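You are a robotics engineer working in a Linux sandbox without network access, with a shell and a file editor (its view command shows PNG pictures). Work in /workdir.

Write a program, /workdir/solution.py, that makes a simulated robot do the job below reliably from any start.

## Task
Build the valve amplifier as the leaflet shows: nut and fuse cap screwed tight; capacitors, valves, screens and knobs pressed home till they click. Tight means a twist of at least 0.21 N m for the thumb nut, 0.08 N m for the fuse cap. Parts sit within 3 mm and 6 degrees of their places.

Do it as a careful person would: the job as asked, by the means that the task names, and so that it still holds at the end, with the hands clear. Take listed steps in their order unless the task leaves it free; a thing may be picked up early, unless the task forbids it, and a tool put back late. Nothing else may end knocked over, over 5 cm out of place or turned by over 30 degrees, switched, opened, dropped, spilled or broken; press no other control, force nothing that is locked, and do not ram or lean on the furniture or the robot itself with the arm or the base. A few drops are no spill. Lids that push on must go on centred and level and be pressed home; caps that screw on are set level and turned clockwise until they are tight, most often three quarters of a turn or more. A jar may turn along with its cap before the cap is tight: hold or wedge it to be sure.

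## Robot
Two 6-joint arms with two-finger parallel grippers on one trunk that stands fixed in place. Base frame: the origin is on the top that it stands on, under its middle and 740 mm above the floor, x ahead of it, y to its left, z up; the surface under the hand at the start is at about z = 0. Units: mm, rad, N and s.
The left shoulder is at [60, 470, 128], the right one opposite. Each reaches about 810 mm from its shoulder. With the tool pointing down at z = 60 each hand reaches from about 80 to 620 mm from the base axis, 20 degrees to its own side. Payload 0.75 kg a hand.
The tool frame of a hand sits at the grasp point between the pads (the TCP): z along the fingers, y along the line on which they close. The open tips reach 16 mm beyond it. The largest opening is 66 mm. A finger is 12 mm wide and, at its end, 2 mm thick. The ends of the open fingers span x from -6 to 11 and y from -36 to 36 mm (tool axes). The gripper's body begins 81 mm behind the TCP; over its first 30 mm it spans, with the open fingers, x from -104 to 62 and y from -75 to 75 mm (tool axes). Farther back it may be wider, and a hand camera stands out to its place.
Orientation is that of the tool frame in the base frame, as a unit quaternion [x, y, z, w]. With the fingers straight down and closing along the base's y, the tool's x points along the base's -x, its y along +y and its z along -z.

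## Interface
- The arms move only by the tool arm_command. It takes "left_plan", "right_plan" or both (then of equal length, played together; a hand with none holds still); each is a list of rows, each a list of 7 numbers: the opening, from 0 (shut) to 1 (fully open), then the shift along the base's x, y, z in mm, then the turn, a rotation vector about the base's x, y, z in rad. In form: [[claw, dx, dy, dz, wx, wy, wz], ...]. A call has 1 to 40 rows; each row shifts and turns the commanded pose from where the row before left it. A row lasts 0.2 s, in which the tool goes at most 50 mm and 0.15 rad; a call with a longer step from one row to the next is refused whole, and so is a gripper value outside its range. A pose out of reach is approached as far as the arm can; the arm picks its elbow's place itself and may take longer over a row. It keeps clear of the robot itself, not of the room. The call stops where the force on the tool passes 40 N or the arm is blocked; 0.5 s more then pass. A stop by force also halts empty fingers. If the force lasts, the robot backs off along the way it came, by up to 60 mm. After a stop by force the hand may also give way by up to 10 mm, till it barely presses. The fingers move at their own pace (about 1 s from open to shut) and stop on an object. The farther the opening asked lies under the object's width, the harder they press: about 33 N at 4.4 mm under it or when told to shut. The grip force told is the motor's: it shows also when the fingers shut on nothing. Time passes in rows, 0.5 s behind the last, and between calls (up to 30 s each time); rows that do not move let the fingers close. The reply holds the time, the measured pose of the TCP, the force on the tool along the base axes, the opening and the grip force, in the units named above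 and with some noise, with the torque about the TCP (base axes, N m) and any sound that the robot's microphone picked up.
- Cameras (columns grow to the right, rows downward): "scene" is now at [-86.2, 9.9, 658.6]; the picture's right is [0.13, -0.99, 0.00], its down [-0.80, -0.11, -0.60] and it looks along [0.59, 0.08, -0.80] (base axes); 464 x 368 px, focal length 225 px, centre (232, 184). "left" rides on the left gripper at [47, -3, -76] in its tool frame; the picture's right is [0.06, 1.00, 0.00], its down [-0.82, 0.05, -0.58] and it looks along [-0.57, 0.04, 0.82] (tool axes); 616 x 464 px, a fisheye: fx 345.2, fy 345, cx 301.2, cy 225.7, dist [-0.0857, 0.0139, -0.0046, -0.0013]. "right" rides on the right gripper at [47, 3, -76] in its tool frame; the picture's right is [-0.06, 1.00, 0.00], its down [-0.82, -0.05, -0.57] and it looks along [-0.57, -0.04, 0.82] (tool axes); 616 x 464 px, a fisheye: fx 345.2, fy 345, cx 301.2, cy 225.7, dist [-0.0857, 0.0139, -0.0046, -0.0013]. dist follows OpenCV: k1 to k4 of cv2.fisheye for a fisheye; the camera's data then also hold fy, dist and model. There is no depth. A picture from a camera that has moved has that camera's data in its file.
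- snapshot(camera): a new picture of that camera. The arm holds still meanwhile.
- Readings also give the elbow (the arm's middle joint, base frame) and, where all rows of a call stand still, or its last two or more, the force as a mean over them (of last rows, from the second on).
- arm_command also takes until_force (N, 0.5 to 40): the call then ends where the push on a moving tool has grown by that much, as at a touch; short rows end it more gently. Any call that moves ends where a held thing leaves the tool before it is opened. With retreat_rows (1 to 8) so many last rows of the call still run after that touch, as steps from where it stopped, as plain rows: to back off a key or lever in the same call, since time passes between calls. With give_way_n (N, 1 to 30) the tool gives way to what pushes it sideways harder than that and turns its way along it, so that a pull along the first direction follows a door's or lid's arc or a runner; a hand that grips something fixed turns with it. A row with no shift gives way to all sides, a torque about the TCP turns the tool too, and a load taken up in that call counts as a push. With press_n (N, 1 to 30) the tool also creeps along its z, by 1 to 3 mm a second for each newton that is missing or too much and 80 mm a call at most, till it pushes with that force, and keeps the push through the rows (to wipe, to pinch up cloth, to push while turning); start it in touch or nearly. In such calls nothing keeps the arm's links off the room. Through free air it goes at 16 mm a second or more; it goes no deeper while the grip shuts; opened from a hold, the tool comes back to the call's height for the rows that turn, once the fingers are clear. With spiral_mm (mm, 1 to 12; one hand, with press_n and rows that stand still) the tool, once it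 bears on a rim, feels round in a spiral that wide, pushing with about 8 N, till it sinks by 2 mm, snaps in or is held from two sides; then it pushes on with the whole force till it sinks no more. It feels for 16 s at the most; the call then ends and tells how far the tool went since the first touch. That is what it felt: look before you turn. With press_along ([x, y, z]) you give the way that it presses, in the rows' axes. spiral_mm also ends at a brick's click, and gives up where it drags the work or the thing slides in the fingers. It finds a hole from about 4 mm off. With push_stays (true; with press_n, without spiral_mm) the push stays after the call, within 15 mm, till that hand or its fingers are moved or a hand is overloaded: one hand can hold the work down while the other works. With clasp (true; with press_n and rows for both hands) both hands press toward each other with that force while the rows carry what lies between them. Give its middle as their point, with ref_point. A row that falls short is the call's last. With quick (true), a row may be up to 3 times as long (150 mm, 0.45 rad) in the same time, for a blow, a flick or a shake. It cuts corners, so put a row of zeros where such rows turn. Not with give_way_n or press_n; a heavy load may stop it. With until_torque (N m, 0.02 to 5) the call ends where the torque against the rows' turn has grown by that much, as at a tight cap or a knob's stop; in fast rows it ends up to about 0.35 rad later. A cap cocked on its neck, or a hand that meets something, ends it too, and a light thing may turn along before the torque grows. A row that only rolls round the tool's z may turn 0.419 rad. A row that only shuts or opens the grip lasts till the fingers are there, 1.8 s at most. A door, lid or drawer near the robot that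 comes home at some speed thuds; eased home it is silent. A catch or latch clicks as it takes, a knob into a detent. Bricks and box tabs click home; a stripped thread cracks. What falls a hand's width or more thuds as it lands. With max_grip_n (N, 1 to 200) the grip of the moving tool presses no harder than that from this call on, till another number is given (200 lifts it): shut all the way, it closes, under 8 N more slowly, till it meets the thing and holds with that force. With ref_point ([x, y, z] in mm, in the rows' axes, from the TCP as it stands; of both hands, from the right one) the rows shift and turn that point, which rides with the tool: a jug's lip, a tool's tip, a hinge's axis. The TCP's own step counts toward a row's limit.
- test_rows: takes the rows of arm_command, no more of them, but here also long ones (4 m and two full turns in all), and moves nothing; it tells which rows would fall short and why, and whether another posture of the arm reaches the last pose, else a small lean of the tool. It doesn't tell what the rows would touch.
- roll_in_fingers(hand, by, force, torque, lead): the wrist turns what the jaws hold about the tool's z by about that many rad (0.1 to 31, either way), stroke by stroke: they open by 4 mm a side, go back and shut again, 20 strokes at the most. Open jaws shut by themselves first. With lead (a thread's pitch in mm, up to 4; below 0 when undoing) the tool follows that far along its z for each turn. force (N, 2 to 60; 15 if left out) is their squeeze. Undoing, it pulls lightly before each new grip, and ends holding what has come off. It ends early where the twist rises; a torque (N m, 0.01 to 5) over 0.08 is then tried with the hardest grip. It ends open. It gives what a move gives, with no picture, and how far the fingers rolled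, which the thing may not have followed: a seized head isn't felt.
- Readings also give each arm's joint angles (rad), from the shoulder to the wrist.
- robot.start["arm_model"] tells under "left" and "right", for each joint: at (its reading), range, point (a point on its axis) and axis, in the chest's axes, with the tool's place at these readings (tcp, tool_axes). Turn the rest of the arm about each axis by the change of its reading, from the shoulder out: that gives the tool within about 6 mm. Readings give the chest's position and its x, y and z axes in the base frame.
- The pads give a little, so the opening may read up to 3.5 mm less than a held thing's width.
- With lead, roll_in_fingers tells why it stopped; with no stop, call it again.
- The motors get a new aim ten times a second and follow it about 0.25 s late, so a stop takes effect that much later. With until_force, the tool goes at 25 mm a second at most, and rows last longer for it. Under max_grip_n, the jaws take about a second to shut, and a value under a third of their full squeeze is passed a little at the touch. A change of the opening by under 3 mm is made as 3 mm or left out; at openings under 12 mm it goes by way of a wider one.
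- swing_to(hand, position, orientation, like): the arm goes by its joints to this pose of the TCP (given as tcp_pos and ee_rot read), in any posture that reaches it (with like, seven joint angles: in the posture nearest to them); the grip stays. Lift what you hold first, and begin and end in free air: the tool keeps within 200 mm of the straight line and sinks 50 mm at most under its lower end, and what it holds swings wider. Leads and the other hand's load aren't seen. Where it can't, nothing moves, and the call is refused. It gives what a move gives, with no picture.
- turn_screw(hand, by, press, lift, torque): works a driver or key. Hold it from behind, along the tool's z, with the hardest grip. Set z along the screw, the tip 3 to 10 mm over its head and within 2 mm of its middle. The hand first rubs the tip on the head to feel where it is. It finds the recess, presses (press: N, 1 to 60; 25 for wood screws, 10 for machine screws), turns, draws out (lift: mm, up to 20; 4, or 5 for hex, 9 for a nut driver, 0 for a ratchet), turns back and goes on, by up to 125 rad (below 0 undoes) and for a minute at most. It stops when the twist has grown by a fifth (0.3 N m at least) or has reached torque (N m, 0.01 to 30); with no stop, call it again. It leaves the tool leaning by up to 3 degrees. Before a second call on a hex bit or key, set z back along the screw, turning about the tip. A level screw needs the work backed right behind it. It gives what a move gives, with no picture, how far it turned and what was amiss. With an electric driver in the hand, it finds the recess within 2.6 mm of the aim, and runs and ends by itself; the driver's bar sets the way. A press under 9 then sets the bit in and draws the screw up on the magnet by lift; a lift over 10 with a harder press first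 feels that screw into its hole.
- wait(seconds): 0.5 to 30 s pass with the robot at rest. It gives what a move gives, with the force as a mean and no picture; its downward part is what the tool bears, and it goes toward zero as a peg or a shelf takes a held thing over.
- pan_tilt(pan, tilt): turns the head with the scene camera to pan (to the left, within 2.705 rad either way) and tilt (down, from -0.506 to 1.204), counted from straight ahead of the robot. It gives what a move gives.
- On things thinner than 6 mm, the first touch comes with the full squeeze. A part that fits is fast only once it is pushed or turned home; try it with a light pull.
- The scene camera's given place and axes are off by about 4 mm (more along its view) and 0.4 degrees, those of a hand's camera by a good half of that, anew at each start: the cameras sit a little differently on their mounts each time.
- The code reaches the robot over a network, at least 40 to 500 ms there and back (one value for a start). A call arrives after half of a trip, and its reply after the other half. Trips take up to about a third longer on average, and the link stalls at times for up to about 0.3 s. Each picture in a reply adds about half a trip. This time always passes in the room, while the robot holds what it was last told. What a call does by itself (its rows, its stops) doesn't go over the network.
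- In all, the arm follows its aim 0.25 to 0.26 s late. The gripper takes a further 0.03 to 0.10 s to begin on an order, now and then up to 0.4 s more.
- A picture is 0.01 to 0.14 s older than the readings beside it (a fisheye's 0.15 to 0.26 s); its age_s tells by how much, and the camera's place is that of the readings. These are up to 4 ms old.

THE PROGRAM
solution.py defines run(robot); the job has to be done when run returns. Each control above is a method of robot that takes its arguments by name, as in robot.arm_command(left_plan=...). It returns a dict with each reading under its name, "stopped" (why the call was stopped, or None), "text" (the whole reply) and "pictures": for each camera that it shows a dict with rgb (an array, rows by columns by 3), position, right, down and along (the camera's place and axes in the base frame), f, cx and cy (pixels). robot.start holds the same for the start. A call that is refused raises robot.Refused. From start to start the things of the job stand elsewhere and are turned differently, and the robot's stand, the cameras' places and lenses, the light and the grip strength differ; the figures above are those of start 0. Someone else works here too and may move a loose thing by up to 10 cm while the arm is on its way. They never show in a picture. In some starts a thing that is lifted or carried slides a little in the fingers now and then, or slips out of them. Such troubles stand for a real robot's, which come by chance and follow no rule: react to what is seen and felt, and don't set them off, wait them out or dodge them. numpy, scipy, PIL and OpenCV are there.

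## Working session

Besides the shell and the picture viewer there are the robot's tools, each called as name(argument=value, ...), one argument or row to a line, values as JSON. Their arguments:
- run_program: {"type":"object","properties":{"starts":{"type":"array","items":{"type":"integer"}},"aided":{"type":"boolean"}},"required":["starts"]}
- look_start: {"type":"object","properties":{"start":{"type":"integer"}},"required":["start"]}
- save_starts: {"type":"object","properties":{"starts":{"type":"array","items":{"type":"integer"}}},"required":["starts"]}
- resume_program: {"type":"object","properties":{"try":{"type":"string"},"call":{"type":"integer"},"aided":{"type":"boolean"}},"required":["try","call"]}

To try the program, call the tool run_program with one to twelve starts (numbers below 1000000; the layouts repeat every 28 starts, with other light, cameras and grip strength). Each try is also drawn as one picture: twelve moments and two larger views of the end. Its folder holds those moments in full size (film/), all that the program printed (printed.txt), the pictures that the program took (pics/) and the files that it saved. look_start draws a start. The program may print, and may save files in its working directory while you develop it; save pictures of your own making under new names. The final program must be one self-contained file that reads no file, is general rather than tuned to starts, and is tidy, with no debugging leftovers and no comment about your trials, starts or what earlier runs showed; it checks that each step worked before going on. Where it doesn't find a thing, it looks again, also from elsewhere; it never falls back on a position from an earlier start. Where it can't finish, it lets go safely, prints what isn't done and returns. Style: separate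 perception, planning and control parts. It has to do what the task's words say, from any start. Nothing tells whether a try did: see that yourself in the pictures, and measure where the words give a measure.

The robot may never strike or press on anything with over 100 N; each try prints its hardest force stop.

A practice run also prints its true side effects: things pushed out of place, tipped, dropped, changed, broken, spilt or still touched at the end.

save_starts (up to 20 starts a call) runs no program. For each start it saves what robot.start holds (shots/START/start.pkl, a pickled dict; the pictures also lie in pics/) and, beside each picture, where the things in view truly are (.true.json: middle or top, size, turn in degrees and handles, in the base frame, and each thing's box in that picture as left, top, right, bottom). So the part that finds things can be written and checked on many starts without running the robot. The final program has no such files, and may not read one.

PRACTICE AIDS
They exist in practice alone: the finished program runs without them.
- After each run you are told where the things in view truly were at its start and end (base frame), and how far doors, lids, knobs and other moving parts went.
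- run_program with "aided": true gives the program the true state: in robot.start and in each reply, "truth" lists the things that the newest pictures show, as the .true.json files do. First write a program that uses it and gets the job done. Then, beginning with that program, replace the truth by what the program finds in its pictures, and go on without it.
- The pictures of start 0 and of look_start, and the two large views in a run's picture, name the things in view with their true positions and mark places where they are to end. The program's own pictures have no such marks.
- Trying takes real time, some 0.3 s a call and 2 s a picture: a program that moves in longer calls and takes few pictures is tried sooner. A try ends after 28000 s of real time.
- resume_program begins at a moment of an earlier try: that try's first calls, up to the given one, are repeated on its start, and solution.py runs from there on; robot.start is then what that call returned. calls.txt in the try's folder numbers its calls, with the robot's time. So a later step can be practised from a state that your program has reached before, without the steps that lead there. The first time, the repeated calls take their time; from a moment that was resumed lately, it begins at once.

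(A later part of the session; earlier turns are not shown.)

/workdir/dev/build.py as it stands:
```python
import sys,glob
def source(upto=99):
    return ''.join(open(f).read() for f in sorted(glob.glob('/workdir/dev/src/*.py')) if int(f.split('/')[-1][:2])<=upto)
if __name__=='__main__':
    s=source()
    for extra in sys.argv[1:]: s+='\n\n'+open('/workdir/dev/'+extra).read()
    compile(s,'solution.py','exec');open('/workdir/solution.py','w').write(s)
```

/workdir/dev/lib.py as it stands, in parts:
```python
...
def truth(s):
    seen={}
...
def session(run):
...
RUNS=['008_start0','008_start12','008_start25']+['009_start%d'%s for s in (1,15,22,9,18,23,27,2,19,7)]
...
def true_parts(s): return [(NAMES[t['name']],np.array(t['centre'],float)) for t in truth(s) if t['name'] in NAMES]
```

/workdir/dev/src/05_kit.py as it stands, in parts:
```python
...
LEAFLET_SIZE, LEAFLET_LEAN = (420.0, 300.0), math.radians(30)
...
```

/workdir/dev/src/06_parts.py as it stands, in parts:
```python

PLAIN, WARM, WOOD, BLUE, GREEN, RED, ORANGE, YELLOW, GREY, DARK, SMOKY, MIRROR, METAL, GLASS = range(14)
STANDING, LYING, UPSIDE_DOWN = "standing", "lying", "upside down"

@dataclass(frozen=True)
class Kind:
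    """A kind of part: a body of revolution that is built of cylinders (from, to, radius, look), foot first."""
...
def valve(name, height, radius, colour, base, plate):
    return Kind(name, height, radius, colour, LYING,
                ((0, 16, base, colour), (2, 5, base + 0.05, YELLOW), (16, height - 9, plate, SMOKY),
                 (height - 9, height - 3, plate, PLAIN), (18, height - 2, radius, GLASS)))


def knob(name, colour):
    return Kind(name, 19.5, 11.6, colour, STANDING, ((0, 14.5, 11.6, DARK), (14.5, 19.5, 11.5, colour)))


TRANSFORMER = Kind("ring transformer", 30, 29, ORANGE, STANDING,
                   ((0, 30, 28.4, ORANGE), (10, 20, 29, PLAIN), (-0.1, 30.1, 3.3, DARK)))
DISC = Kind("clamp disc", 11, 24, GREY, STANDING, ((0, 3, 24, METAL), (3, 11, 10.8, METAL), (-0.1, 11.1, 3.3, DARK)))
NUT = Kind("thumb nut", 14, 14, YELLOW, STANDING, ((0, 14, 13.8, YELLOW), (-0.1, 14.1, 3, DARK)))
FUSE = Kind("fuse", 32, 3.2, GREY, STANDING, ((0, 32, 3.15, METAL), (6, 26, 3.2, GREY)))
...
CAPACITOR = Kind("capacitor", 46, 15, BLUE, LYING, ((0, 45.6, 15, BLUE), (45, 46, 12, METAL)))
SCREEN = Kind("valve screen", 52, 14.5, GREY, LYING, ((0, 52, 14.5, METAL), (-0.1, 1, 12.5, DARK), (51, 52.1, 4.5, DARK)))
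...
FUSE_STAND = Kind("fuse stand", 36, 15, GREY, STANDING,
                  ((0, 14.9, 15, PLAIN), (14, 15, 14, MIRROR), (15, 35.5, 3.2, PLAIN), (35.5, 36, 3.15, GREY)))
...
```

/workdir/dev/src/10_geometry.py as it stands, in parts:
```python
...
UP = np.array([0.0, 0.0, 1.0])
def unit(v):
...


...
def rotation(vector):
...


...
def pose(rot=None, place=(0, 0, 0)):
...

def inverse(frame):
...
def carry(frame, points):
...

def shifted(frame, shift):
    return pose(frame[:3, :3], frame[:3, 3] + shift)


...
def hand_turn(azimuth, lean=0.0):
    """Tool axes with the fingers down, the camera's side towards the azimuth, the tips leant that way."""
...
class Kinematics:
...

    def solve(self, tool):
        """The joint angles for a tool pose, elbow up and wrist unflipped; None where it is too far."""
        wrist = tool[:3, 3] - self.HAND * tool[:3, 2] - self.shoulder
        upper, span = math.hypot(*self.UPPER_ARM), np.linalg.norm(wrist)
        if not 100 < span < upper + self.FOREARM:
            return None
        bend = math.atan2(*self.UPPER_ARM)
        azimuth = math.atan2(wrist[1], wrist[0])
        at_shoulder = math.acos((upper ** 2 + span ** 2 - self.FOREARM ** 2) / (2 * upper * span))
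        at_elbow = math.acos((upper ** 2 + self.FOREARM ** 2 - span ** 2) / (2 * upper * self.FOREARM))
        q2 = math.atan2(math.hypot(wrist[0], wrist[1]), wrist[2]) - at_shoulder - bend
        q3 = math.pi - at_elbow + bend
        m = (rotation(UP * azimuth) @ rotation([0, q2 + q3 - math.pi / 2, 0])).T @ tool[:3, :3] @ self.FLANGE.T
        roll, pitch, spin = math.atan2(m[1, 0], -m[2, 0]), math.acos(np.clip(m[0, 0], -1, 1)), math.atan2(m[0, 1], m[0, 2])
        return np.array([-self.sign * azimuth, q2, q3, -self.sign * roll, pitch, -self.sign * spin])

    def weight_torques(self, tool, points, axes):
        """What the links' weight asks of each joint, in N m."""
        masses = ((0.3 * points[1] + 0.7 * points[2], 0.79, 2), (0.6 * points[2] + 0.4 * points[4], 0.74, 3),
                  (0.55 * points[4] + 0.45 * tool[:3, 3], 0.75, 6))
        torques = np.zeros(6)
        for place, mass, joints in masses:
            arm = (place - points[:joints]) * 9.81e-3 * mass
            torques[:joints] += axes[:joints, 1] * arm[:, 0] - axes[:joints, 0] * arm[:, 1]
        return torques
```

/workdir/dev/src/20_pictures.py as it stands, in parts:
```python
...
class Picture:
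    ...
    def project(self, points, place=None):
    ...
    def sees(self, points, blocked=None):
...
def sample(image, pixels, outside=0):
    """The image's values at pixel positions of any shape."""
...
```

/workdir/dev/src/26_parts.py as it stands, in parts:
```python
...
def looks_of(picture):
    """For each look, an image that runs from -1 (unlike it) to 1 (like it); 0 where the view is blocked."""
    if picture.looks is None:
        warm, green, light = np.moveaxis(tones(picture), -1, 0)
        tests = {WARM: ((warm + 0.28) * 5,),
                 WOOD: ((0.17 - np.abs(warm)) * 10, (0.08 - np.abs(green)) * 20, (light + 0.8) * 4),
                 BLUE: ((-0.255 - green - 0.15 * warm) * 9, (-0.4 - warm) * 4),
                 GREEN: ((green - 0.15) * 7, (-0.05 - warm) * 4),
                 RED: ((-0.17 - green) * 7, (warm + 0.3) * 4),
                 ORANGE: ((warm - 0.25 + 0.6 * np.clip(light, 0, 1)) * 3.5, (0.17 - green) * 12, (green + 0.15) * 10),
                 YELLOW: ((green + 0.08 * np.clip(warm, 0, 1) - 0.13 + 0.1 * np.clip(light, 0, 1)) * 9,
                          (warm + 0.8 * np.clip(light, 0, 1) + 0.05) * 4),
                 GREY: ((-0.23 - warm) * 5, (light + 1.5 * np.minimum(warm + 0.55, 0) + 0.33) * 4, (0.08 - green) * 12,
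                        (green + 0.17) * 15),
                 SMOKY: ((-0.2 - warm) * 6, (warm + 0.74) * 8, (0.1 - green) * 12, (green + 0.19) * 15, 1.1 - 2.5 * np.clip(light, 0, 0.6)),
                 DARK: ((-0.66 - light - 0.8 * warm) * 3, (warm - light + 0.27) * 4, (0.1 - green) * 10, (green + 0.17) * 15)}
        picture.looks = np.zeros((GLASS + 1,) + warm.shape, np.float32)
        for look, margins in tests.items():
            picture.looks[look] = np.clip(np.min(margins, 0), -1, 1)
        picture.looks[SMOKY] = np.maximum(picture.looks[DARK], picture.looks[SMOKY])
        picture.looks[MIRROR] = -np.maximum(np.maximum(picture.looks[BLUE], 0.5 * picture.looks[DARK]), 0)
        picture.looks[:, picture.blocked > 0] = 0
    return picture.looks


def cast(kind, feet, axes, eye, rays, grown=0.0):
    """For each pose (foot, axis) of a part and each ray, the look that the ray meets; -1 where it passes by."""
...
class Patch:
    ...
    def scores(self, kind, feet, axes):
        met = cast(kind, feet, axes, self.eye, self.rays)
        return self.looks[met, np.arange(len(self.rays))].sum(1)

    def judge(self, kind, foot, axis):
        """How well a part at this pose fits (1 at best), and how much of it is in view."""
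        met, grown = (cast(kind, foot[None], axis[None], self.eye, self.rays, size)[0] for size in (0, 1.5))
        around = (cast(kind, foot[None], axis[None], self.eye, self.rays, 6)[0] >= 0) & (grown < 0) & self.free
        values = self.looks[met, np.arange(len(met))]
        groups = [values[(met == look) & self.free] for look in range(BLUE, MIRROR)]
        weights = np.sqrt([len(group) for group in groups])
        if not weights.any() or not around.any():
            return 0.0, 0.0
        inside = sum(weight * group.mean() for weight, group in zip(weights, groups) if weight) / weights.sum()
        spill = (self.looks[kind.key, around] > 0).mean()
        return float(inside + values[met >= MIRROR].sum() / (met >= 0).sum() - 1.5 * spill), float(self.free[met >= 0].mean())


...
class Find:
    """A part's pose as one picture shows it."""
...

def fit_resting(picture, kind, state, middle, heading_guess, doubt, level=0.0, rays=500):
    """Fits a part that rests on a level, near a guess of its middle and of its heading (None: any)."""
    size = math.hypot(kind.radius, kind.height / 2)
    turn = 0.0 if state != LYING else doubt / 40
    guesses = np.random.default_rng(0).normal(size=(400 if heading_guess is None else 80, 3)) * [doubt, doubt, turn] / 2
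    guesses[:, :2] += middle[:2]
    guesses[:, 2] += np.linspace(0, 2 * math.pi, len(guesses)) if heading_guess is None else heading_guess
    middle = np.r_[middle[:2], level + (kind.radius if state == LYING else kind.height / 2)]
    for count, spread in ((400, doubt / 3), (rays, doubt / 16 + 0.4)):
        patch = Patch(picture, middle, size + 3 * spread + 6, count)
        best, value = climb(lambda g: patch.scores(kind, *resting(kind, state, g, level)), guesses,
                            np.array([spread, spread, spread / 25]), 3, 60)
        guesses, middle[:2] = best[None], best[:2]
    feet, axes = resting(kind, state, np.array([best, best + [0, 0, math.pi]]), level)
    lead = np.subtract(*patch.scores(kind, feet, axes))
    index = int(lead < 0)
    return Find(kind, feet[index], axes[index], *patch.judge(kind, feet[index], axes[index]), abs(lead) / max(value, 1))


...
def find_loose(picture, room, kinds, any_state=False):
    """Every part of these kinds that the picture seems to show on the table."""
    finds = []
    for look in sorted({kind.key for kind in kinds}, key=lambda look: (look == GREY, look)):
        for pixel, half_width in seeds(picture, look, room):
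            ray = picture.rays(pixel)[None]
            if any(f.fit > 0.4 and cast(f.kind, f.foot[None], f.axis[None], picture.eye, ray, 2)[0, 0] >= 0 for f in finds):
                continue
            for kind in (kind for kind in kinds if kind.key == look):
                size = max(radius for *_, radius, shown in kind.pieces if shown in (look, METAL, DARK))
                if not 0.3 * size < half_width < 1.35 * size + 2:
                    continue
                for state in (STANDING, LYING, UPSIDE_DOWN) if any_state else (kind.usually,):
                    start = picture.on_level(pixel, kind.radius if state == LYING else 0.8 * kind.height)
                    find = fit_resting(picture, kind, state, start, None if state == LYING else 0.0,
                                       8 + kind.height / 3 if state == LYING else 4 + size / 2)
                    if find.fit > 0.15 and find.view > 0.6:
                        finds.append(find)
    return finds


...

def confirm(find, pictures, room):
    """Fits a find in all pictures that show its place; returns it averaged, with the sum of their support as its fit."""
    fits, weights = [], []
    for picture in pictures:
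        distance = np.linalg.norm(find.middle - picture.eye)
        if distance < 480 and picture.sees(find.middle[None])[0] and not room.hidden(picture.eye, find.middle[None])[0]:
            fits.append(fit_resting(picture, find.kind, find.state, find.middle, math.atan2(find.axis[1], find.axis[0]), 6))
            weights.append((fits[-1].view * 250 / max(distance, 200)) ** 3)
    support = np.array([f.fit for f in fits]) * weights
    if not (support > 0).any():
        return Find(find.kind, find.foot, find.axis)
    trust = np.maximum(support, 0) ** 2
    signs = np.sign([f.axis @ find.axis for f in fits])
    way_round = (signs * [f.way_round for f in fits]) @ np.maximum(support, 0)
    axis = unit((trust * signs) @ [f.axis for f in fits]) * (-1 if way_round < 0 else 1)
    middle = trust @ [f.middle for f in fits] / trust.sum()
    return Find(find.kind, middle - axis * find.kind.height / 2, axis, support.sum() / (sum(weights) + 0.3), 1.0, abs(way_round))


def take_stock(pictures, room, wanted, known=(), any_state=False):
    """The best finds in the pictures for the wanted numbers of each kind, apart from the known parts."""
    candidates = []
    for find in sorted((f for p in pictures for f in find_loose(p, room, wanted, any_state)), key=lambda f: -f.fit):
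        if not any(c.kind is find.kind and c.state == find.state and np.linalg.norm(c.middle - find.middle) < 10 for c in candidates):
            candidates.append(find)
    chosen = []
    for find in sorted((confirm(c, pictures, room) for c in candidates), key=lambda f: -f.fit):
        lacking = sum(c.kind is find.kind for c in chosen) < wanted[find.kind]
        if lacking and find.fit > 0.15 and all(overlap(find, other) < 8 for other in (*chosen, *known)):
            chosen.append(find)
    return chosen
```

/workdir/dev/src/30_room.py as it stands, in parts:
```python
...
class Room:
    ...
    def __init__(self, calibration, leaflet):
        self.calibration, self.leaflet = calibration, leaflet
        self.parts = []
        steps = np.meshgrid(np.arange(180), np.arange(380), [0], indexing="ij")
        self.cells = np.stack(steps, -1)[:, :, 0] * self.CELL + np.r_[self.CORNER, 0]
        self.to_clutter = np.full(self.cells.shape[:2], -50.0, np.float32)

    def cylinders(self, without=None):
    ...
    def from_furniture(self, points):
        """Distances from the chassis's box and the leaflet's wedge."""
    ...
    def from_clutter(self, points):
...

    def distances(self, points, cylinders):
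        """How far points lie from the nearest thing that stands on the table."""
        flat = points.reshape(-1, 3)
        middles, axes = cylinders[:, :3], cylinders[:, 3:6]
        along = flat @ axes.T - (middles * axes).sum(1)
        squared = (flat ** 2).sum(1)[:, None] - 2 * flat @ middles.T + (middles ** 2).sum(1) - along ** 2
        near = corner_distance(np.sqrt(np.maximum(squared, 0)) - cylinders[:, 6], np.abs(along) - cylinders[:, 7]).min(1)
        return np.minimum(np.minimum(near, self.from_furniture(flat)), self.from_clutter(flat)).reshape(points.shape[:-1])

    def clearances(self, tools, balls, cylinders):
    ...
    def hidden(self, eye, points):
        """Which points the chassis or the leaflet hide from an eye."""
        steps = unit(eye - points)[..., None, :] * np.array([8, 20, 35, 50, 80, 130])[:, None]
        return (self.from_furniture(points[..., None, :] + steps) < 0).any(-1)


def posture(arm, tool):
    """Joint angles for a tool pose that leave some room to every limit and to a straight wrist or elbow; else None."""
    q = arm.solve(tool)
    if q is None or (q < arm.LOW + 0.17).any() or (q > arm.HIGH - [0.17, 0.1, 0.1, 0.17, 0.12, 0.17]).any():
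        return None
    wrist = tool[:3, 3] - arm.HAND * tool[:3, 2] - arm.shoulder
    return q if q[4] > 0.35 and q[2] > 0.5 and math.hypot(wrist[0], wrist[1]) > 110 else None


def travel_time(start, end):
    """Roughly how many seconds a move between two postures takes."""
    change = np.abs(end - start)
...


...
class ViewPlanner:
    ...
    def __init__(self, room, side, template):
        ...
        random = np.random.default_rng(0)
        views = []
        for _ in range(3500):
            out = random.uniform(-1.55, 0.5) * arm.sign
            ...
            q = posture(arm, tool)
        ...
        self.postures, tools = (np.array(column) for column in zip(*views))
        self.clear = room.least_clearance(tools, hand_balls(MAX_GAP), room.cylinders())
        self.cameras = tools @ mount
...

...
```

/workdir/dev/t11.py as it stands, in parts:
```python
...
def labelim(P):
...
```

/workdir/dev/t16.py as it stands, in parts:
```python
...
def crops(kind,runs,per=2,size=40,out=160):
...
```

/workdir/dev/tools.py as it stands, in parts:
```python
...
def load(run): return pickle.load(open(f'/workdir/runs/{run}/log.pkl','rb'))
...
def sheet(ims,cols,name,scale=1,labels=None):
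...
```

```bash
cd /workdir/dev; python3 - <<'EOF'
p='src/10_geometry.py';s=open(p).read()
a=s.index('    def solve(self, tool):');b=s.index('    def weight_torques')
s=s[:a]+'''    def wrist(self, tools):
        return tools[..., :3, 3] - self.HAND * tools[..., :3, 2] - self.shoulder

    def solve(self, tools):
        """The joint angles for tool poses, elbow up and wrist unflipped; NaN where they are too far."""
        x, y, z = np.moveaxis(self.wrist(tools), -1, 0)
        upper, span = math.hypot(*self.UPPER_ARM), np.sqrt(x * x + y * y + z * z)
        span = np.where((100 < span) & (span < upper + self.FOREARM), span, np.nan)
        bend, azimuth = math.atan2(*self.UPPER_ARM), np.arctan2(y, x)
        q2 = np.arctan2(np.hypot(x, y), z) - np.arccos((upper ** 2 + span ** 2 - self.FOREARM ** 2) / (2 * upper * span)) - bend
        q3 = math.pi - np.arccos((upper ** 2 + self.FOREARM ** 2 - span ** 2) / (2 * upper * self.FOREARM)) + bend
        c, s, level, rise = np.cos(azimuth), np.sin(azimuth), np.sin(q2 + q3), np.cos(q2 + q3)
        forearm = np.array([[c * level, s * level, rise], [-s, c, 0 * c], [-c * rise, -s * rise, level]])
        m = np.moveaxis(forearm, (0, 1), (-2, -1)) @ tools[..., :3, :3] @ self.FLANGE.T
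        roll, spin = np.arctan2(m[..., 1, 0], -m[..., 2, 0]), np.arctan2(m[..., 0, 1], m[..., 0, 2])
        pitch = np.arccos(np.clip(m[..., 0, 0], -1, 1))
        return np.stack([-self.sign * azimuth, q2, q3, -self.sign * roll, pitch, -self.sign * spin], -1)

    def ease(self, tools):
        """How many rad the poses leave to spare from every limit and from a straight wrist or elbow; below 0: too few."""
        q, wrist = self.solve(tools), self.wrist(tools)
        spare = np.minimum(q - self.LOW - [0.17, 0.17, 0.46, 0.17, 2.18, 0.17], self.HIGH - q - [0.17, 0.1, 0.1, 0.17, 0.12, 0.17])
        return np.nan_to_num(np.minimum(spare.min(-1), np.hypot(wrist[..., 0], wrist[..., 1]) / 110 - 1), nan=-1.0)

'''+s[b:]
s=s.replace('''def shifted(frame, shift):
    return pose(frame[:3, :3], frame[:3, 3] + shift)
''','''def shifted(frames, shift):
    result = frames.copy()
    result[..., :3, 3] += shift
    return result
''')
open(p,'w').write(s)

p='src/30_room.py';s=open(p).read()
a=s.index('def posture(arm, tool):');b=s.index('def travel_time')
s=s[:a]+s[b:]
a=s.index('        views = []\n');b=s.index('        self.clear = room.least')
s=s[:a]+'''        tools = np.array([pose(rotation(heading(towards) * lean) @ hand_turn(out * arm.sign + math.pi + spin),
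                               arm.shoulder * [1, 1, 0] + heading(out * arm.sign) * far + UP * height)
                          for out, far, height, spin, towards, lean in random.uniform(
                              [-1.55, 170, 160, -2.2, 0, 0], [0.5, 640, 250, 2.2, 2 * math.pi, 0.85], (3500, 6))])
        x, y, z = carry(inverse(room.leaflet), tools[:, :3, 3]).T
        tools = tools[(arm.ease(tools) > 0) & (np.abs(y) < 560) & (x < z * math.tan(LEAFLET_LEAN) - 110)]
        self.postures = arm.solve(tools)
'''+s[b:]
s=s.replace('''        self.to_clutter = np.full(self.cells.shape[:2], -50.0, np.float32)
''','''        self.bare = np.zeros(self.cells.shape[:2], bool)
        self.to_clutter = np.full(self.bare.shape, -50.0, np.float32)

    def update_clutter(self):
        """Whatever place was neither seen bare nor is taken by a known thing may hold someone else's things."""
        self.bare |= self.from_known(self.cells + 8 * UP, self.cylinders()) < 14
        clutter = cv2.morphologyEx(np.uint8(~self.bare), cv2.MORPH_OPEN, np.ones((3, 3)))
        outside, inside = (cv2.distanceTransform(mask, cv2.DIST_L2, 5) for mask in (1 - clutter, clutter))
        self.to_clutter = (outside - inside) * np.float32(self.CELL)
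''')
s=s.replace('''    def distances(self, points, cylinders):
        """How far points lie from the nearest thing that stands on the table."""
''','''    def from_known(self, points, cylinders):
''')
s=s.replace('''        return np.minimum(np.minimum(near, self.from_furniture(flat)), self.from_clutter(flat)).reshape(points.shape[:-1])
''','''        return np.minimum(near, self.from_furniture(flat)).reshape(points.shape[:-1])

    def distances(self, points, cylinders):
        """How far points lie from the nearest thing that stands on the table."""
        return np.minimum(self.from_known(points, cylinders), self.from_clutter(points))
''')
open(p,'w').write(s)

p='src/26_parts.py';s=open(p).read()
a=s.index('@dataclass\nclass Find:');b=s.index('def fit_resting')
s=s[:a]+s[b:]
s=s.replace('Find(','Part(')
s=s.replace('''    return Part(kind, feet[index], axes[index], *patch.judge(kind, feet[index], axes[index]), abs(lead) / max(value, 1))
''','''    part = Part(kind, feet[index], axes[index], *patch.judge(kind, feet[index], axes[index]), abs(lead) / max(value, 1))
    if kind is FUSE_STAND:
        part.fit = min(part.fit, rim_contrast(picture, part))
    return part


def rim_contrast(picture, stand):
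    """How clearly the wooden stand's top is lighter than what lies around it."""
    ring = np.array([heading(angle) for angle in np.arange(24) * math.pi / 12])
    inner, outer = (stand.foot + UP * STAND_TOP + (stand.kind.radius + step) * ring for step in (-2, 2))
    contrast = np.log(sample(picture.smooth, picture.project(inner), 1) / sample(picture.smooth, picture.project(outer), 1))
    free = picture.sees(inner) & picture.sees(outer)
    return float(np.clip(10 * contrast[free, 0], -1, 1).mean()) if free.sum() > 8 else 0.0


def way_round_by_ends(picture, tube):
    """Evidence that a lying capacitor or screen points as its axis says: its metal top mirrors the wood."""
    for sign in (1, -1):
        end = tube.middle + sign * tube.axis * tube.kind.height / 2
        facing = sign * tube.axis @ unit(picture.eye - end)
        points = end + np.array([y * np.cross(UP, tube.axis) + z * UP for y in (-9, -7, 7, 9) for z in (-3, 0, 3)])
        if facing > 0.25:
            seen = sample(looks_of(picture)[WARM], picture.project(points)).mean()
            return sign * seen * min(4 * (facing - 0.25), 1) * min(250 / np.linalg.norm(picture.eye - end), 1)
    return 0.0
''')
a=s.index('def confirm(');b=s.index('def take_stock')
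s=s[:a]+'''def confirm(find, pictures, room):
    """Fits a find in all pictures that show its place, and averages these fits."""
    showing = [p for p in pictures if np.linalg.norm(find.middle - p.eye) < 480 and p.sees(find.middle[None])[0]
               and not room.hidden(p.eye, find.middle[None])[0]]
    fits = [fit_resting(p, find.kind, find.state, find.middle, find.heading, 6, find.level) for p in showing]
    weights = np.array([(f.view * 250 / max(np.linalg.norm(f.middle - p.eye), 200)) ** 3 for f, p in zip(fits, showing)])
    support = np.array([f.fit for f in fits]) * weights
    if not (support > 0).any():
        return Part(find.kind, find.foot, find.axis)
    trust = np.maximum(support, 0) ** 2
    signs = np.sign([f.axis @ find.axis for f in fits])
    axis, middle = unit((trust * signs) @ [f.axis for f in fits]), trust @ [f.middle for f in fits] / trust.sum()
    part = Part(find.kind, middle - axis * find.kind.height / 2, axis, support.sum() / (weights.sum() + 0.3), 1.0)
    if part.state == LYING and part.kind in TUBES:
        part.way_round = sum(way_round_by_ends(p, part) for p, f in zip(showing, fits) if f.fit > 0.2)
    elif part.state == LYING:
        part.way_round = 5 * (signs * [f.way_round for f in fits]) @ np.maximum(support, 0)
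    return part if part.way_round >= 0 else part.reversed()


'''+s[b:]
s+='''

def bare_cells(picture, cells):
    """Which cells of the table the picture shows as bare wood."""
    rays = cells - picture.eye
    distance = np.linalg.norm(rays, axis=-1)
    wood = sample(cv2.blur(looks_of(picture)[WOOD], (3, 3)), picture.project(cells))
    return (wood > 0.1) & (distance < 650) & (rays[..., 2] < -0.35 * distance)
'''
open(p,'w').write(s)

p='src/06_parts.py';s=open(p).read()
s=s.replace('''KIT = {''','''STAND_TOP, FUSE_IN_STAND = 15.0, 4.0
TUBES = (CAPACITOR, SCREEN)
KIT = {''')
s+='''

@dataclass(eq=False)
class Part:
    """A part's pose, with how well it fits the pictures, how much of it they show and how sure its way round is."""

    kind: Kind
    foot: np.ndarray
    axis: np.ndarray
    fit: float = 0.0
    view: float = 0.0
    way_round: float = 0.0

    @property
    def middle(self):
        return self.foot + self.axis * self.kind.height / 2

    @property
    def state(self):
        return STANDING if self.axis[2] > 0.7 else UPSIDE_DOWN if self.axis[2] < -0.7 else LYING

    @property
    def heading(self):
        return math.atan2(self.axis[1], self.axis[0])

    @property
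    def level(self):
        """The height of what it rests on."""
        return self.middle[2] - (self.kind.radius if self.state == LYING else self.kind.height / 2)

    def reversed(self):
        return Part(self.kind, self.foot + self.axis * self.kind.height, -self.axis, self.fit, self.view, -self.way_round)

    def cylinders(self):
        """Rows of middle, axis, radius and half height."""
        kind = self.kind
        pieces = kind.pieces if kind in (DISC, FUSE_STAND) else [(0, kind.height, kind.radius, PLAIN)]
        return [(*(self.foot + self.axis * (low + high) / 2), *self.axis, radius, (high - low) / 2) for low, high, radius, _ in pieces]
'''
open(p,'w').write(s)
EOF
cat > t14.py <<'EOF'
from lib import *
import collections
for run in RUNS[int(sys.argv[1])::2]:
    D,C,room,pics=session(run);tp=true_parts(int(run.split('start')[1]));t=time.time()
    ch=take_stock(pics,room,{k:n+2 for k,n in KIT.items()});t=time.time()-t
    cnt=collections.Counter();msg=[];errs=[];keep=[]
    for f in ch:
        cnt[f.kind]+=1;ds=[np.linalg.norm((f.middle-c)[:2]) for k,c in tp if k is f.kind]
        if cnt[f.kind]>KIT[f.kind]: msg.append('extra %s %.2f %s'%(f.kind.name,f.fit,f.middle[:2].round()));continue
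        keep.append(f)
        if ds: errs.append(min(ds))
        if (ds and min(ds)>10) or f.fit<0.42 or (f.state==LYING and f.way_round<0.4): msg.append('%s fit %.2f err %.1f way %.2f'%(f.kind.name,f.fit,min(ds or [0]),f.way_round))
    msg+=['MISSING '+k.name for k,n in KIT.items() if cnt[k]<n]
    print(run,'%.0fs err %.1f/%.1f'%(t,np.mean(errs),max(errs)),'; '.join(msg),flush=True)
    pickle.dump([(f.kind.name,f.foot,f.axis,f.fit,f.way_round) for f in keep],open(f'stock_{run}.pkl','wb'))
EOF
export OMP_NUM_THREADS=1; python3 t14.py 0 > o0.txt 2>&1 & python3 t14.py 1 > o1.txt 2>&1; wait; cat o0.txt o1.txt
```

```text
008_start0 29s err 2.5/4.7 valve screen fit 0.70 err 2.4 way 0.07; valve screen fit 0.57 err 4.2 way 0.00; black valve fit 0.39 err 4.7 way 0.46; extra valve screen 0.29 [503. -91.]
008_start25 38s err 1.6/2.6 capacitor fit 0.82 err 2.0 way 0.25; valve screen fit 0.74 err 1.5 way 0.04; black valve fit 0.42 err 1.8 way 0.94; extra valve screen 0.30 [ 492. -240.]; extra valve screen 0.22 [ 398. -249.]
009_start15 18s err 2.7/4.2 valve screen fit 0.75 err 4.0 way 0.00; valve screen fit 0.75 err 0.6 way 0.29; thumb nut fit 0.31 err 2.0 way 0.00; extra valve screen 0.21 [533.  -1.]
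009_start9 23s err 2.9/4.9 valve screen fit 0.68 err 2.4 way 0.11; valve screen fit 0.63 err 3.4 way 0.30; blue knob fit 0.41 err 0.0 way 0.00; yellow knob fit 0.36 err 0.0 way 0.00; extra valve screen 0.21 [ 542. -101.]; extra valve screen 0.20 [230. 613.]; MISSING thumb nut
009_start23 24s err 6.3/8.0 valve screen fit 0.76 err 4.5 way 0.00; valve screen fit 0.63 err 5.9 way 0.38; capacitor fit 0.58 err 5.7 way 0.06; thumb nut fit 0.41 err 7.8 way 0.00; extra valve screen 0.34 [ 525. -142.]; blue knob fit 0.33 err 0.0 way 0.00; extra valve screen 0.29 [526. -94.]
009_start2 24s err 2.2/4.1 valve screen fit 0.72 err 1.4 way 0.17; extra black valve 0.29 [ 422. -540.]; extra valve screen 0.16 [ 461. -186.]
009_start7 31s err 7.8/12.8 valve screen fit 0.75 err 11.3 way 0.10; valve screen fit 0.68 err 12.8 way 0.02; valve screen fit 0.68 err 5.7 way 0.11; capacitor fit 0.64 err 10.1 way 0.65; green valve fit 0.63 err 10.0 way 10.19; red valve fit 0.31 err 11.0 way 2.73; extra valve screen 0.17 [ 499. -140.]
008_start12 27s err 4.0/5.6 valve screen fit 0.77 err 4.9 way 0.08; capacitor fit 0.58 err 2.8 way 0.05; red valve fit 0.42 err 4.0 way 6.08; valve screen fit 0.39 err 3.3 way 1.39; extra valve screen 0.37 [516. -69.]; extra valve screen 0.21 [ 404. -387.]
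009_start1 32s err 2.7/4.3 valve screen fit 0.76 err 2.8 way 0.33; red knob fit 0.40 err 0.0 way 0.00; extra valve screen 0.39 [531. -99.]; thumb nut fit 0.36 err 2.3 way 0.00; extra black valve 0.19 [538. 286.]; extra valve screen 0.17 [532.   3.]; extra black valve 0.17 [183. 134.]
009_start22 21s err 3.1/6.2 valve screen fit 0.80 err 2.6 way 0.17; valve screen fit 0.68 err 3.1 way 0.07; valve screen fit 0.68 err 3.6 way 0.06; ring transformer fit 0.37 err 5.1 way 0.00; green valve fit 0.34 err 6.2 way 1.86; yellow knob fit 0.27 err 0.0 way 0.00; thumb nut fit 0.25 err 0.2 way 0.00
009_start18 24s err 1.3/2.2 valve screen fit 0.72 err 1.9 way 0.22; valve screen fit 0.72 err 1.1 way 0.02; capacitor fit 0.66 err 1.6 way 0.15; yellow knob fit 0.37 err 0.0 way 0.00; extra valve screen 0.17 [ 415. -484.]; extra red valve 0.16 [ 510. -104.]; extra valve screen 0.15 [488. -62.]
009_start27 28s err 4.2/7.4 valve screen fit 0.76 err 2.0 way 0.00; extra valve screen 0.38 [525. -55.]; extra valve screen 0.22 [522.  10.]; black valve fit 0.16 err 4.1 way 0.45
009_start19 21s err 5.1/6.9 valve screen fit 0.64 err 6.4 way 0.00; thumb nut fit 0.22 err 5.3 way 0.00
```

```bash
cd /workdir/dev; cat > t17.py <<'EOF'
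from t16 import *
ims,labs=crops(NUT,['009_start9','009_start22','009_start19','009_start15','009_start1','009_start23'],4,32,160);sheet(ims,8,'a',1,labs)
EOF
OMP_NUM_THREADS=1 python3 t17.py
```

```text
(no output)
```

View /workdir/v/a.png

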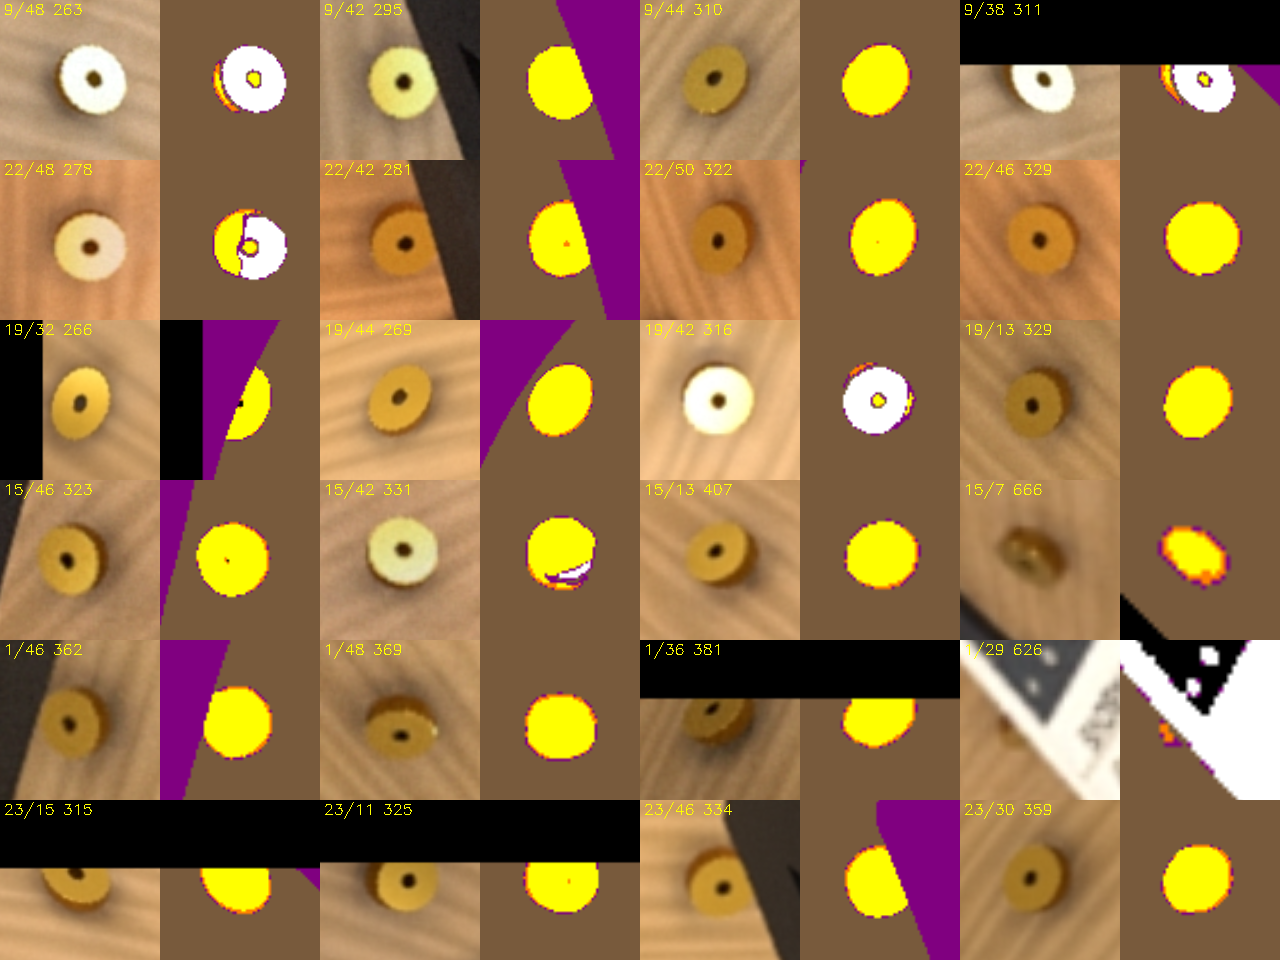

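```bash
cd /workdir/dev; python3 - <<'EOF'
p='src/06_parts.py';s=open(p).read()
s=s.replace("YELLOW, GREY, DARK, SMOKY, MIRROR, METAL, GLASS = range(14)","YELLOW, BRASS, GREY, DARK, HOLE, SMOKY, MIRROR, METAL, GLASS = range(16)")
s=s.replace("((0, 14, 13.8, YELLOW), (-0.1, 14.1, 3, DARK))","((0, 14, 13.8, BRASS), (-0.1, 14.1, 2.8, HOLE))")
s=s.replace("(-0.1, 30.1, 3.3, DARK)","(-0.1, 30.1, 3.1, HOLE)").replace("(-0.1, 11.1, 3.3, DARK)","(-0.1, 11.1, 3.1, HOLE)").replace("(2, 5, base + 0.05, YELLOW)","(2, 5, base + 0.05, BRASS)")
open(p,'w').write(s)
p='src/26_parts.py';s=open(p).read()
s=s.replace("""                 SMOKY: (""","""                 BRASS: ((light - 0.25) * 4, (-0.1 - warm) * 5, (green + 0.08) * 15, np.full_like(warm, 0.6)),
                 HOLE: ((-0.35 - light) * 2.5,),
                 SMOKY: (""")
s=s.replace("""        picture.looks[SMOKY] = np.maximum(picture.looks[DARK], picture.looks[SMOKY])
""","""        for look, also in ((SMOKY, DARK), (BRASS, YELLOW)):
            picture.looks[look] = np.maximum(picture.looks[look], picture.looks[also])
""")
s=s.replace("if shown in (look, METAL, DARK))","if shown in (look, METAL, DARK, BRASS))")
open(p,'w').write(s)
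EOF
cat > t22.py <<'EOF'
from lib import *
from t11 import labelim
KINDS={k.name:k for k in KIT}
def outline(P,f,im,M,out):
    ys,xs=np.mgrid[:out,:out];px=np.stack([xs*M[0,0]+M[0,2],ys*M[1,1]+M[1,2]],-1)
    met=cast(f.kind,f.foot[None],f.axis[None],P.eye,P.rays(px.reshape(-1,2)))[0].reshape(out,out)
    e=(met!=np.roll(met,1,0))|(met!=np.roll(met,1,1));im=im.copy();im[e]=(0,255,255);return im
def show(P,f,size=45,out=160):
    c=f.middle;d=np.linalg.norm(P.eye-c);px=P.project(c);r=size*P.focal[0]/d
    M=np.array([[2*r/out,0,px[0]-r],[0,2*r/out,px[1]-r]])
    w=[cv2.warpAffine(im,M,(out,out),flags=cv2.WARP_INVERSE_MAP|cv2.INTER_LINEAR) for im in (P.rgb,labelim(P))]
    return [w[0],outline(P,f,w[1],M,out)]
if __name__=='__main__':
  ims=[];labs=[]
  for run,name in (('009_start27','black valve'),('009_start22','yellow knob'),('009_start23','blue knob'),('009_start22','ring transformer'),('009_start7','red valve'),('008_start12','valve screen')):
    D,C,room,pics=session(run);st=pickle.load(open(f'stock_{run}.pkl','rb'))
    n,foot,axis,fit,way=[x for x in st if x[0]==name][-1];f=Part(KINDS[n],foot,axis)
    for P in sorted([P for P in pics if P.sees(f.middle[None])[0]],key=lambda P:np.linalg.norm(P.eye-f.middle))[:4]:
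        g=fit_resting(P,f.kind,f.state,f.middle,f.heading,6);ims+=show(P,g);labs+=['%s %.2f %.2f'%(run[9:],g.fit,g.view),'']
    while len(ims)%8: ims.append(ims[0]*0);labs.append('')
  sheet(ims,8,'a',1,labs)
EOF
OMP_NUM_THREADS=1 python3 t22.py
```

```text
(no output)
```

View /workdir/v/a.png

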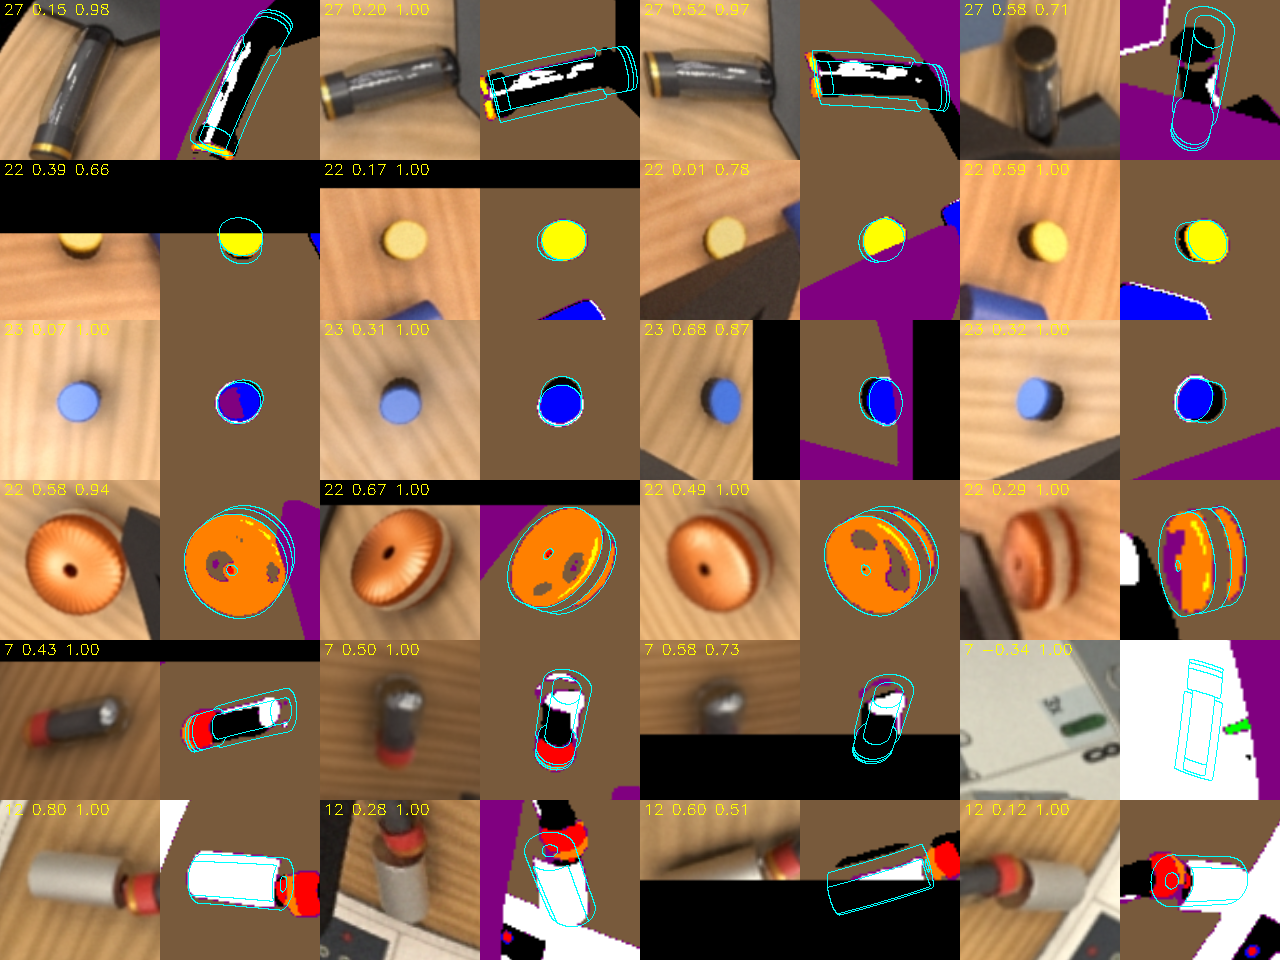

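```bash
cd /workdir/dev; python3 - <<'EOF'
p='src/06_parts.py';s=open(p).read()
s=s.replace("YELLOW, BRASS, GREY, DARK, HOLE, SMOKY, MIRROR, METAL, GLASS = range(16)","YELLOW, BRASS, BAND, GREY, DARK, SHADE, SMOKY, MIRROR, METAL, GLASS = range(17)").replace("HOLE","SHADE")
s=s.replace("(2, 5, base + 0.05, BRASS)","(2, 5, base + 0.05, BAND)").replace("((0, 14.5, 11.6, DARK), (14.5","((0, 14.5, 11.6, SHADE), (14.5")
open(p,'w').write(s)
p='src/26_parts.py';s=open(p).read()
s=s.replace("HOLE","SHADE")
s=s.replace("for look, also in ((SMOKY, DARK), (BRASS, YELLOW)):\n            picture.looks[look] = np.maximum(picture.looks[look], picture.looks[also])","for look, either in ((SMOKY, [SMOKY, DARK]), (BRASS, [BRASS, YELLOW]), (BAND, [YELLOW, ORANGE])):\n            picture.looks[look] = picture.looks[either].max(0)")
s=s.replace("        return self.looks[met, np.arange(len(self.rays))].sum(1)","        return (self.looks[met, np.arange(len(self.rays))] * np.where(met == BAND, 3, 1)).sum(1)")
s=s.replace("BLUE: ((-0.255 - green - 0.15 * warm) * 9,","BLUE: ((-0.255 - green - 0.15 * warm + 0.5 * np.clip(-0.9 - warm, 0, 0.3)) * 9,")
s=s.replace("1.5 * spill)","1.5 * max(spill - 0.05, 0))")
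open(p,'w').write(s)
p='src/30_room.py';s=open(p).read()
s=s.replace("steps = unit(eye - points)[..., None, :] * np.array([8, 20, 35, 50, 80, 130])[:, None]","steps = (eye - points)[..., None, :] * np.array([0.03, 0.07, 0.12, 0.2, 0.3, 0.45, 0.6, 0.8])[:, None]")
open(p,'w').write(s)
EOF
export OMP_NUM_THREADS=1; sed -i 's/ or (f.state==LYING and f.way_round<0.4)/ or (f.state==LYING and f.kind not in TUBES and f.way_round<0.7)/' t14.py; python3 t14.py 0 > o0.txt 2>&1 & python3 t14.py 1 > o1.txt 2>&1; wait; cat o0.txt o1.txt
```

```text
008_start0 30s err 2.8/5.9 black valve fit 0.43 err 4.8 way 0.59; extra black valve 0.36 [397. 206.]; extra valve screen 0.36 [503. -91.]; extra black valve 0.24 [31.  6.]; extra valve screen 0.21 [504. -27.]
008_start25 45s err 1.4/2.1 extra valve screen 0.36 [ 492. -240.]; extra valve screen 0.29 [522. 117.]; extra black valve 0.16 [548. 466.]; extra black valve 0.16 [547. 355.]
009_start15 37s err 2.5/4.0 extra valve screen 0.31 [299. -79.]; extra valve screen 0.27 [533.  -1.]
009_start9 32s err 2.8/4.6 extra valve screen 0.26 [199. 614.]; extra valve screen 0.23 [540. -99.]
009_start23 29s err 6.2/8.0 extra yellow knob 0.65 [418. -12.]; black valve fit 0.47 err 7.2 way 0.63; extra valve screen 0.39 [ 525. -142.]; extra valve screen 0.35 [525. -94.]; MISSING thumb nut
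009_start2 32s err 2.7/12.1 black valve fit 0.39 err 12.1 way 1.24; extra valve screen 0.23 [ 461. -186.]; extra black valve 0.16 [ 424. -532.]
009_start7 30s err 7.7/12.8 valve screen fit 0.76 err 10.3 way 0.15; valve screen fit 0.68 err 12.8 way 0.02; capacitor fit 0.65 err 10.1 way 0.65; extra valve screen 0.24 [ 498. -140.]; extra valve screen 0.20 [473. -22.]
008_start12 28s err 9.6/88.1 valve screen fit 0.43 err 88.1 way 0.07; extra valve screen 0.42 [458.   0.]; extra valve screen 0.26 [ 403. -387.]
009_start1 32s err 2.5/4.0 extra yellow knob 0.57 [ 606. -241.]; extra valve screen 0.45 [531. -99.]; extra valve screen 0.24 [532.   3.]; extra black valve 0.22 [538. 286.]; extra black valve 0.18 [186. 137.]; MISSING thumb nut
009_start22 41s err 3.2/6.4 green valve fit 0.35 err 6.4 way 2.09; extra valve screen 0.20 [466. -91.]; extra black valve 0.20 [ 424. -541.]; extra valve screen 0.19 [ 453. -206.]
009_start18 37s err 1.3/2.1 extra valve screen 0.26 [489. -59.]; extra valve screen 0.22 [ 415. -484.]; extra red valve 0.17 [ 510. -104.]
009_start27 35s err 4.2/7.4 extra valve screen 0.41 [525. -56.]; black valve fit 0.35 err 5.5 way 1.12; extra valve screen 0.29 [522.  -7.]; extra black valve 0.21 [ 408. -392.]; extra black valve 0.16 [282.  49.]
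009_start19 24s err 5.2/7.1 extra valve screen 0.17 [548. -16.]
```

```bash
cd /workdir/dev; cat > t23.py <<'EOF'
from t22 import *
ims=[];labs=[]
for run,kind,xy in (('009_start27',SCREEN,(525,-56)),('009_start1',SCREEN,(531,-99)),('008_start0',BLACK_VALVE,(397,206)),('008_start25',SCREEN,(492,-240)),('009_start15',SCREEN,(299,-79)),('009_start2',BLACK_VALVE,None)):
    D,C,room,pics=session(run)
    if xy is None: st=pickle.load(open(f'stock_{run}.pkl','rb'));n,foot,axis,fit,way=[x for x in st if x[0]==kind.name][-1];xy=(foot+axis*40)[:2]
    m=np.array([*xy,15.]);L=[t for t in truth(int(run.split('start')[1])) if 'leaflet' in t['name']]
    print(run,room.from_furniture(m[None]),room.leaflet[:2,3],[(t['centre'],t['size'],t['yaw']) for t in L][:1])
    for P in sorted([P for P in pics if P.sees(m[None])[0]],key=lambda P:np.linalg.norm(P.eye-m))[:4]:
        g=fit_resting(P,kind,LYING,m,None,6);ims+=show(P,g,60);labs+=['%s %.2f %.2f'%(run[9:],g.fit,g.view),'']
    while len(ims)%8: ims.append(ims[0]*0);labs.append('')
sheet(ims,8,'a',1,labs)
EOF
OMP_NUM_THREADS=1 python3 t23.py
```

```text
009_start27 [14.83] [531.62 127.21] []
009_start1 [12.85] [529.22  83.11] []
008_start0 [-4.88] [524.61  85.31] []
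008_start25 [345.55] [535.62 312.48] []
009_start15 [-4.74] [526.58  82.2 ] []
009_start2 [109.87] [472.11  -3.08] []
```

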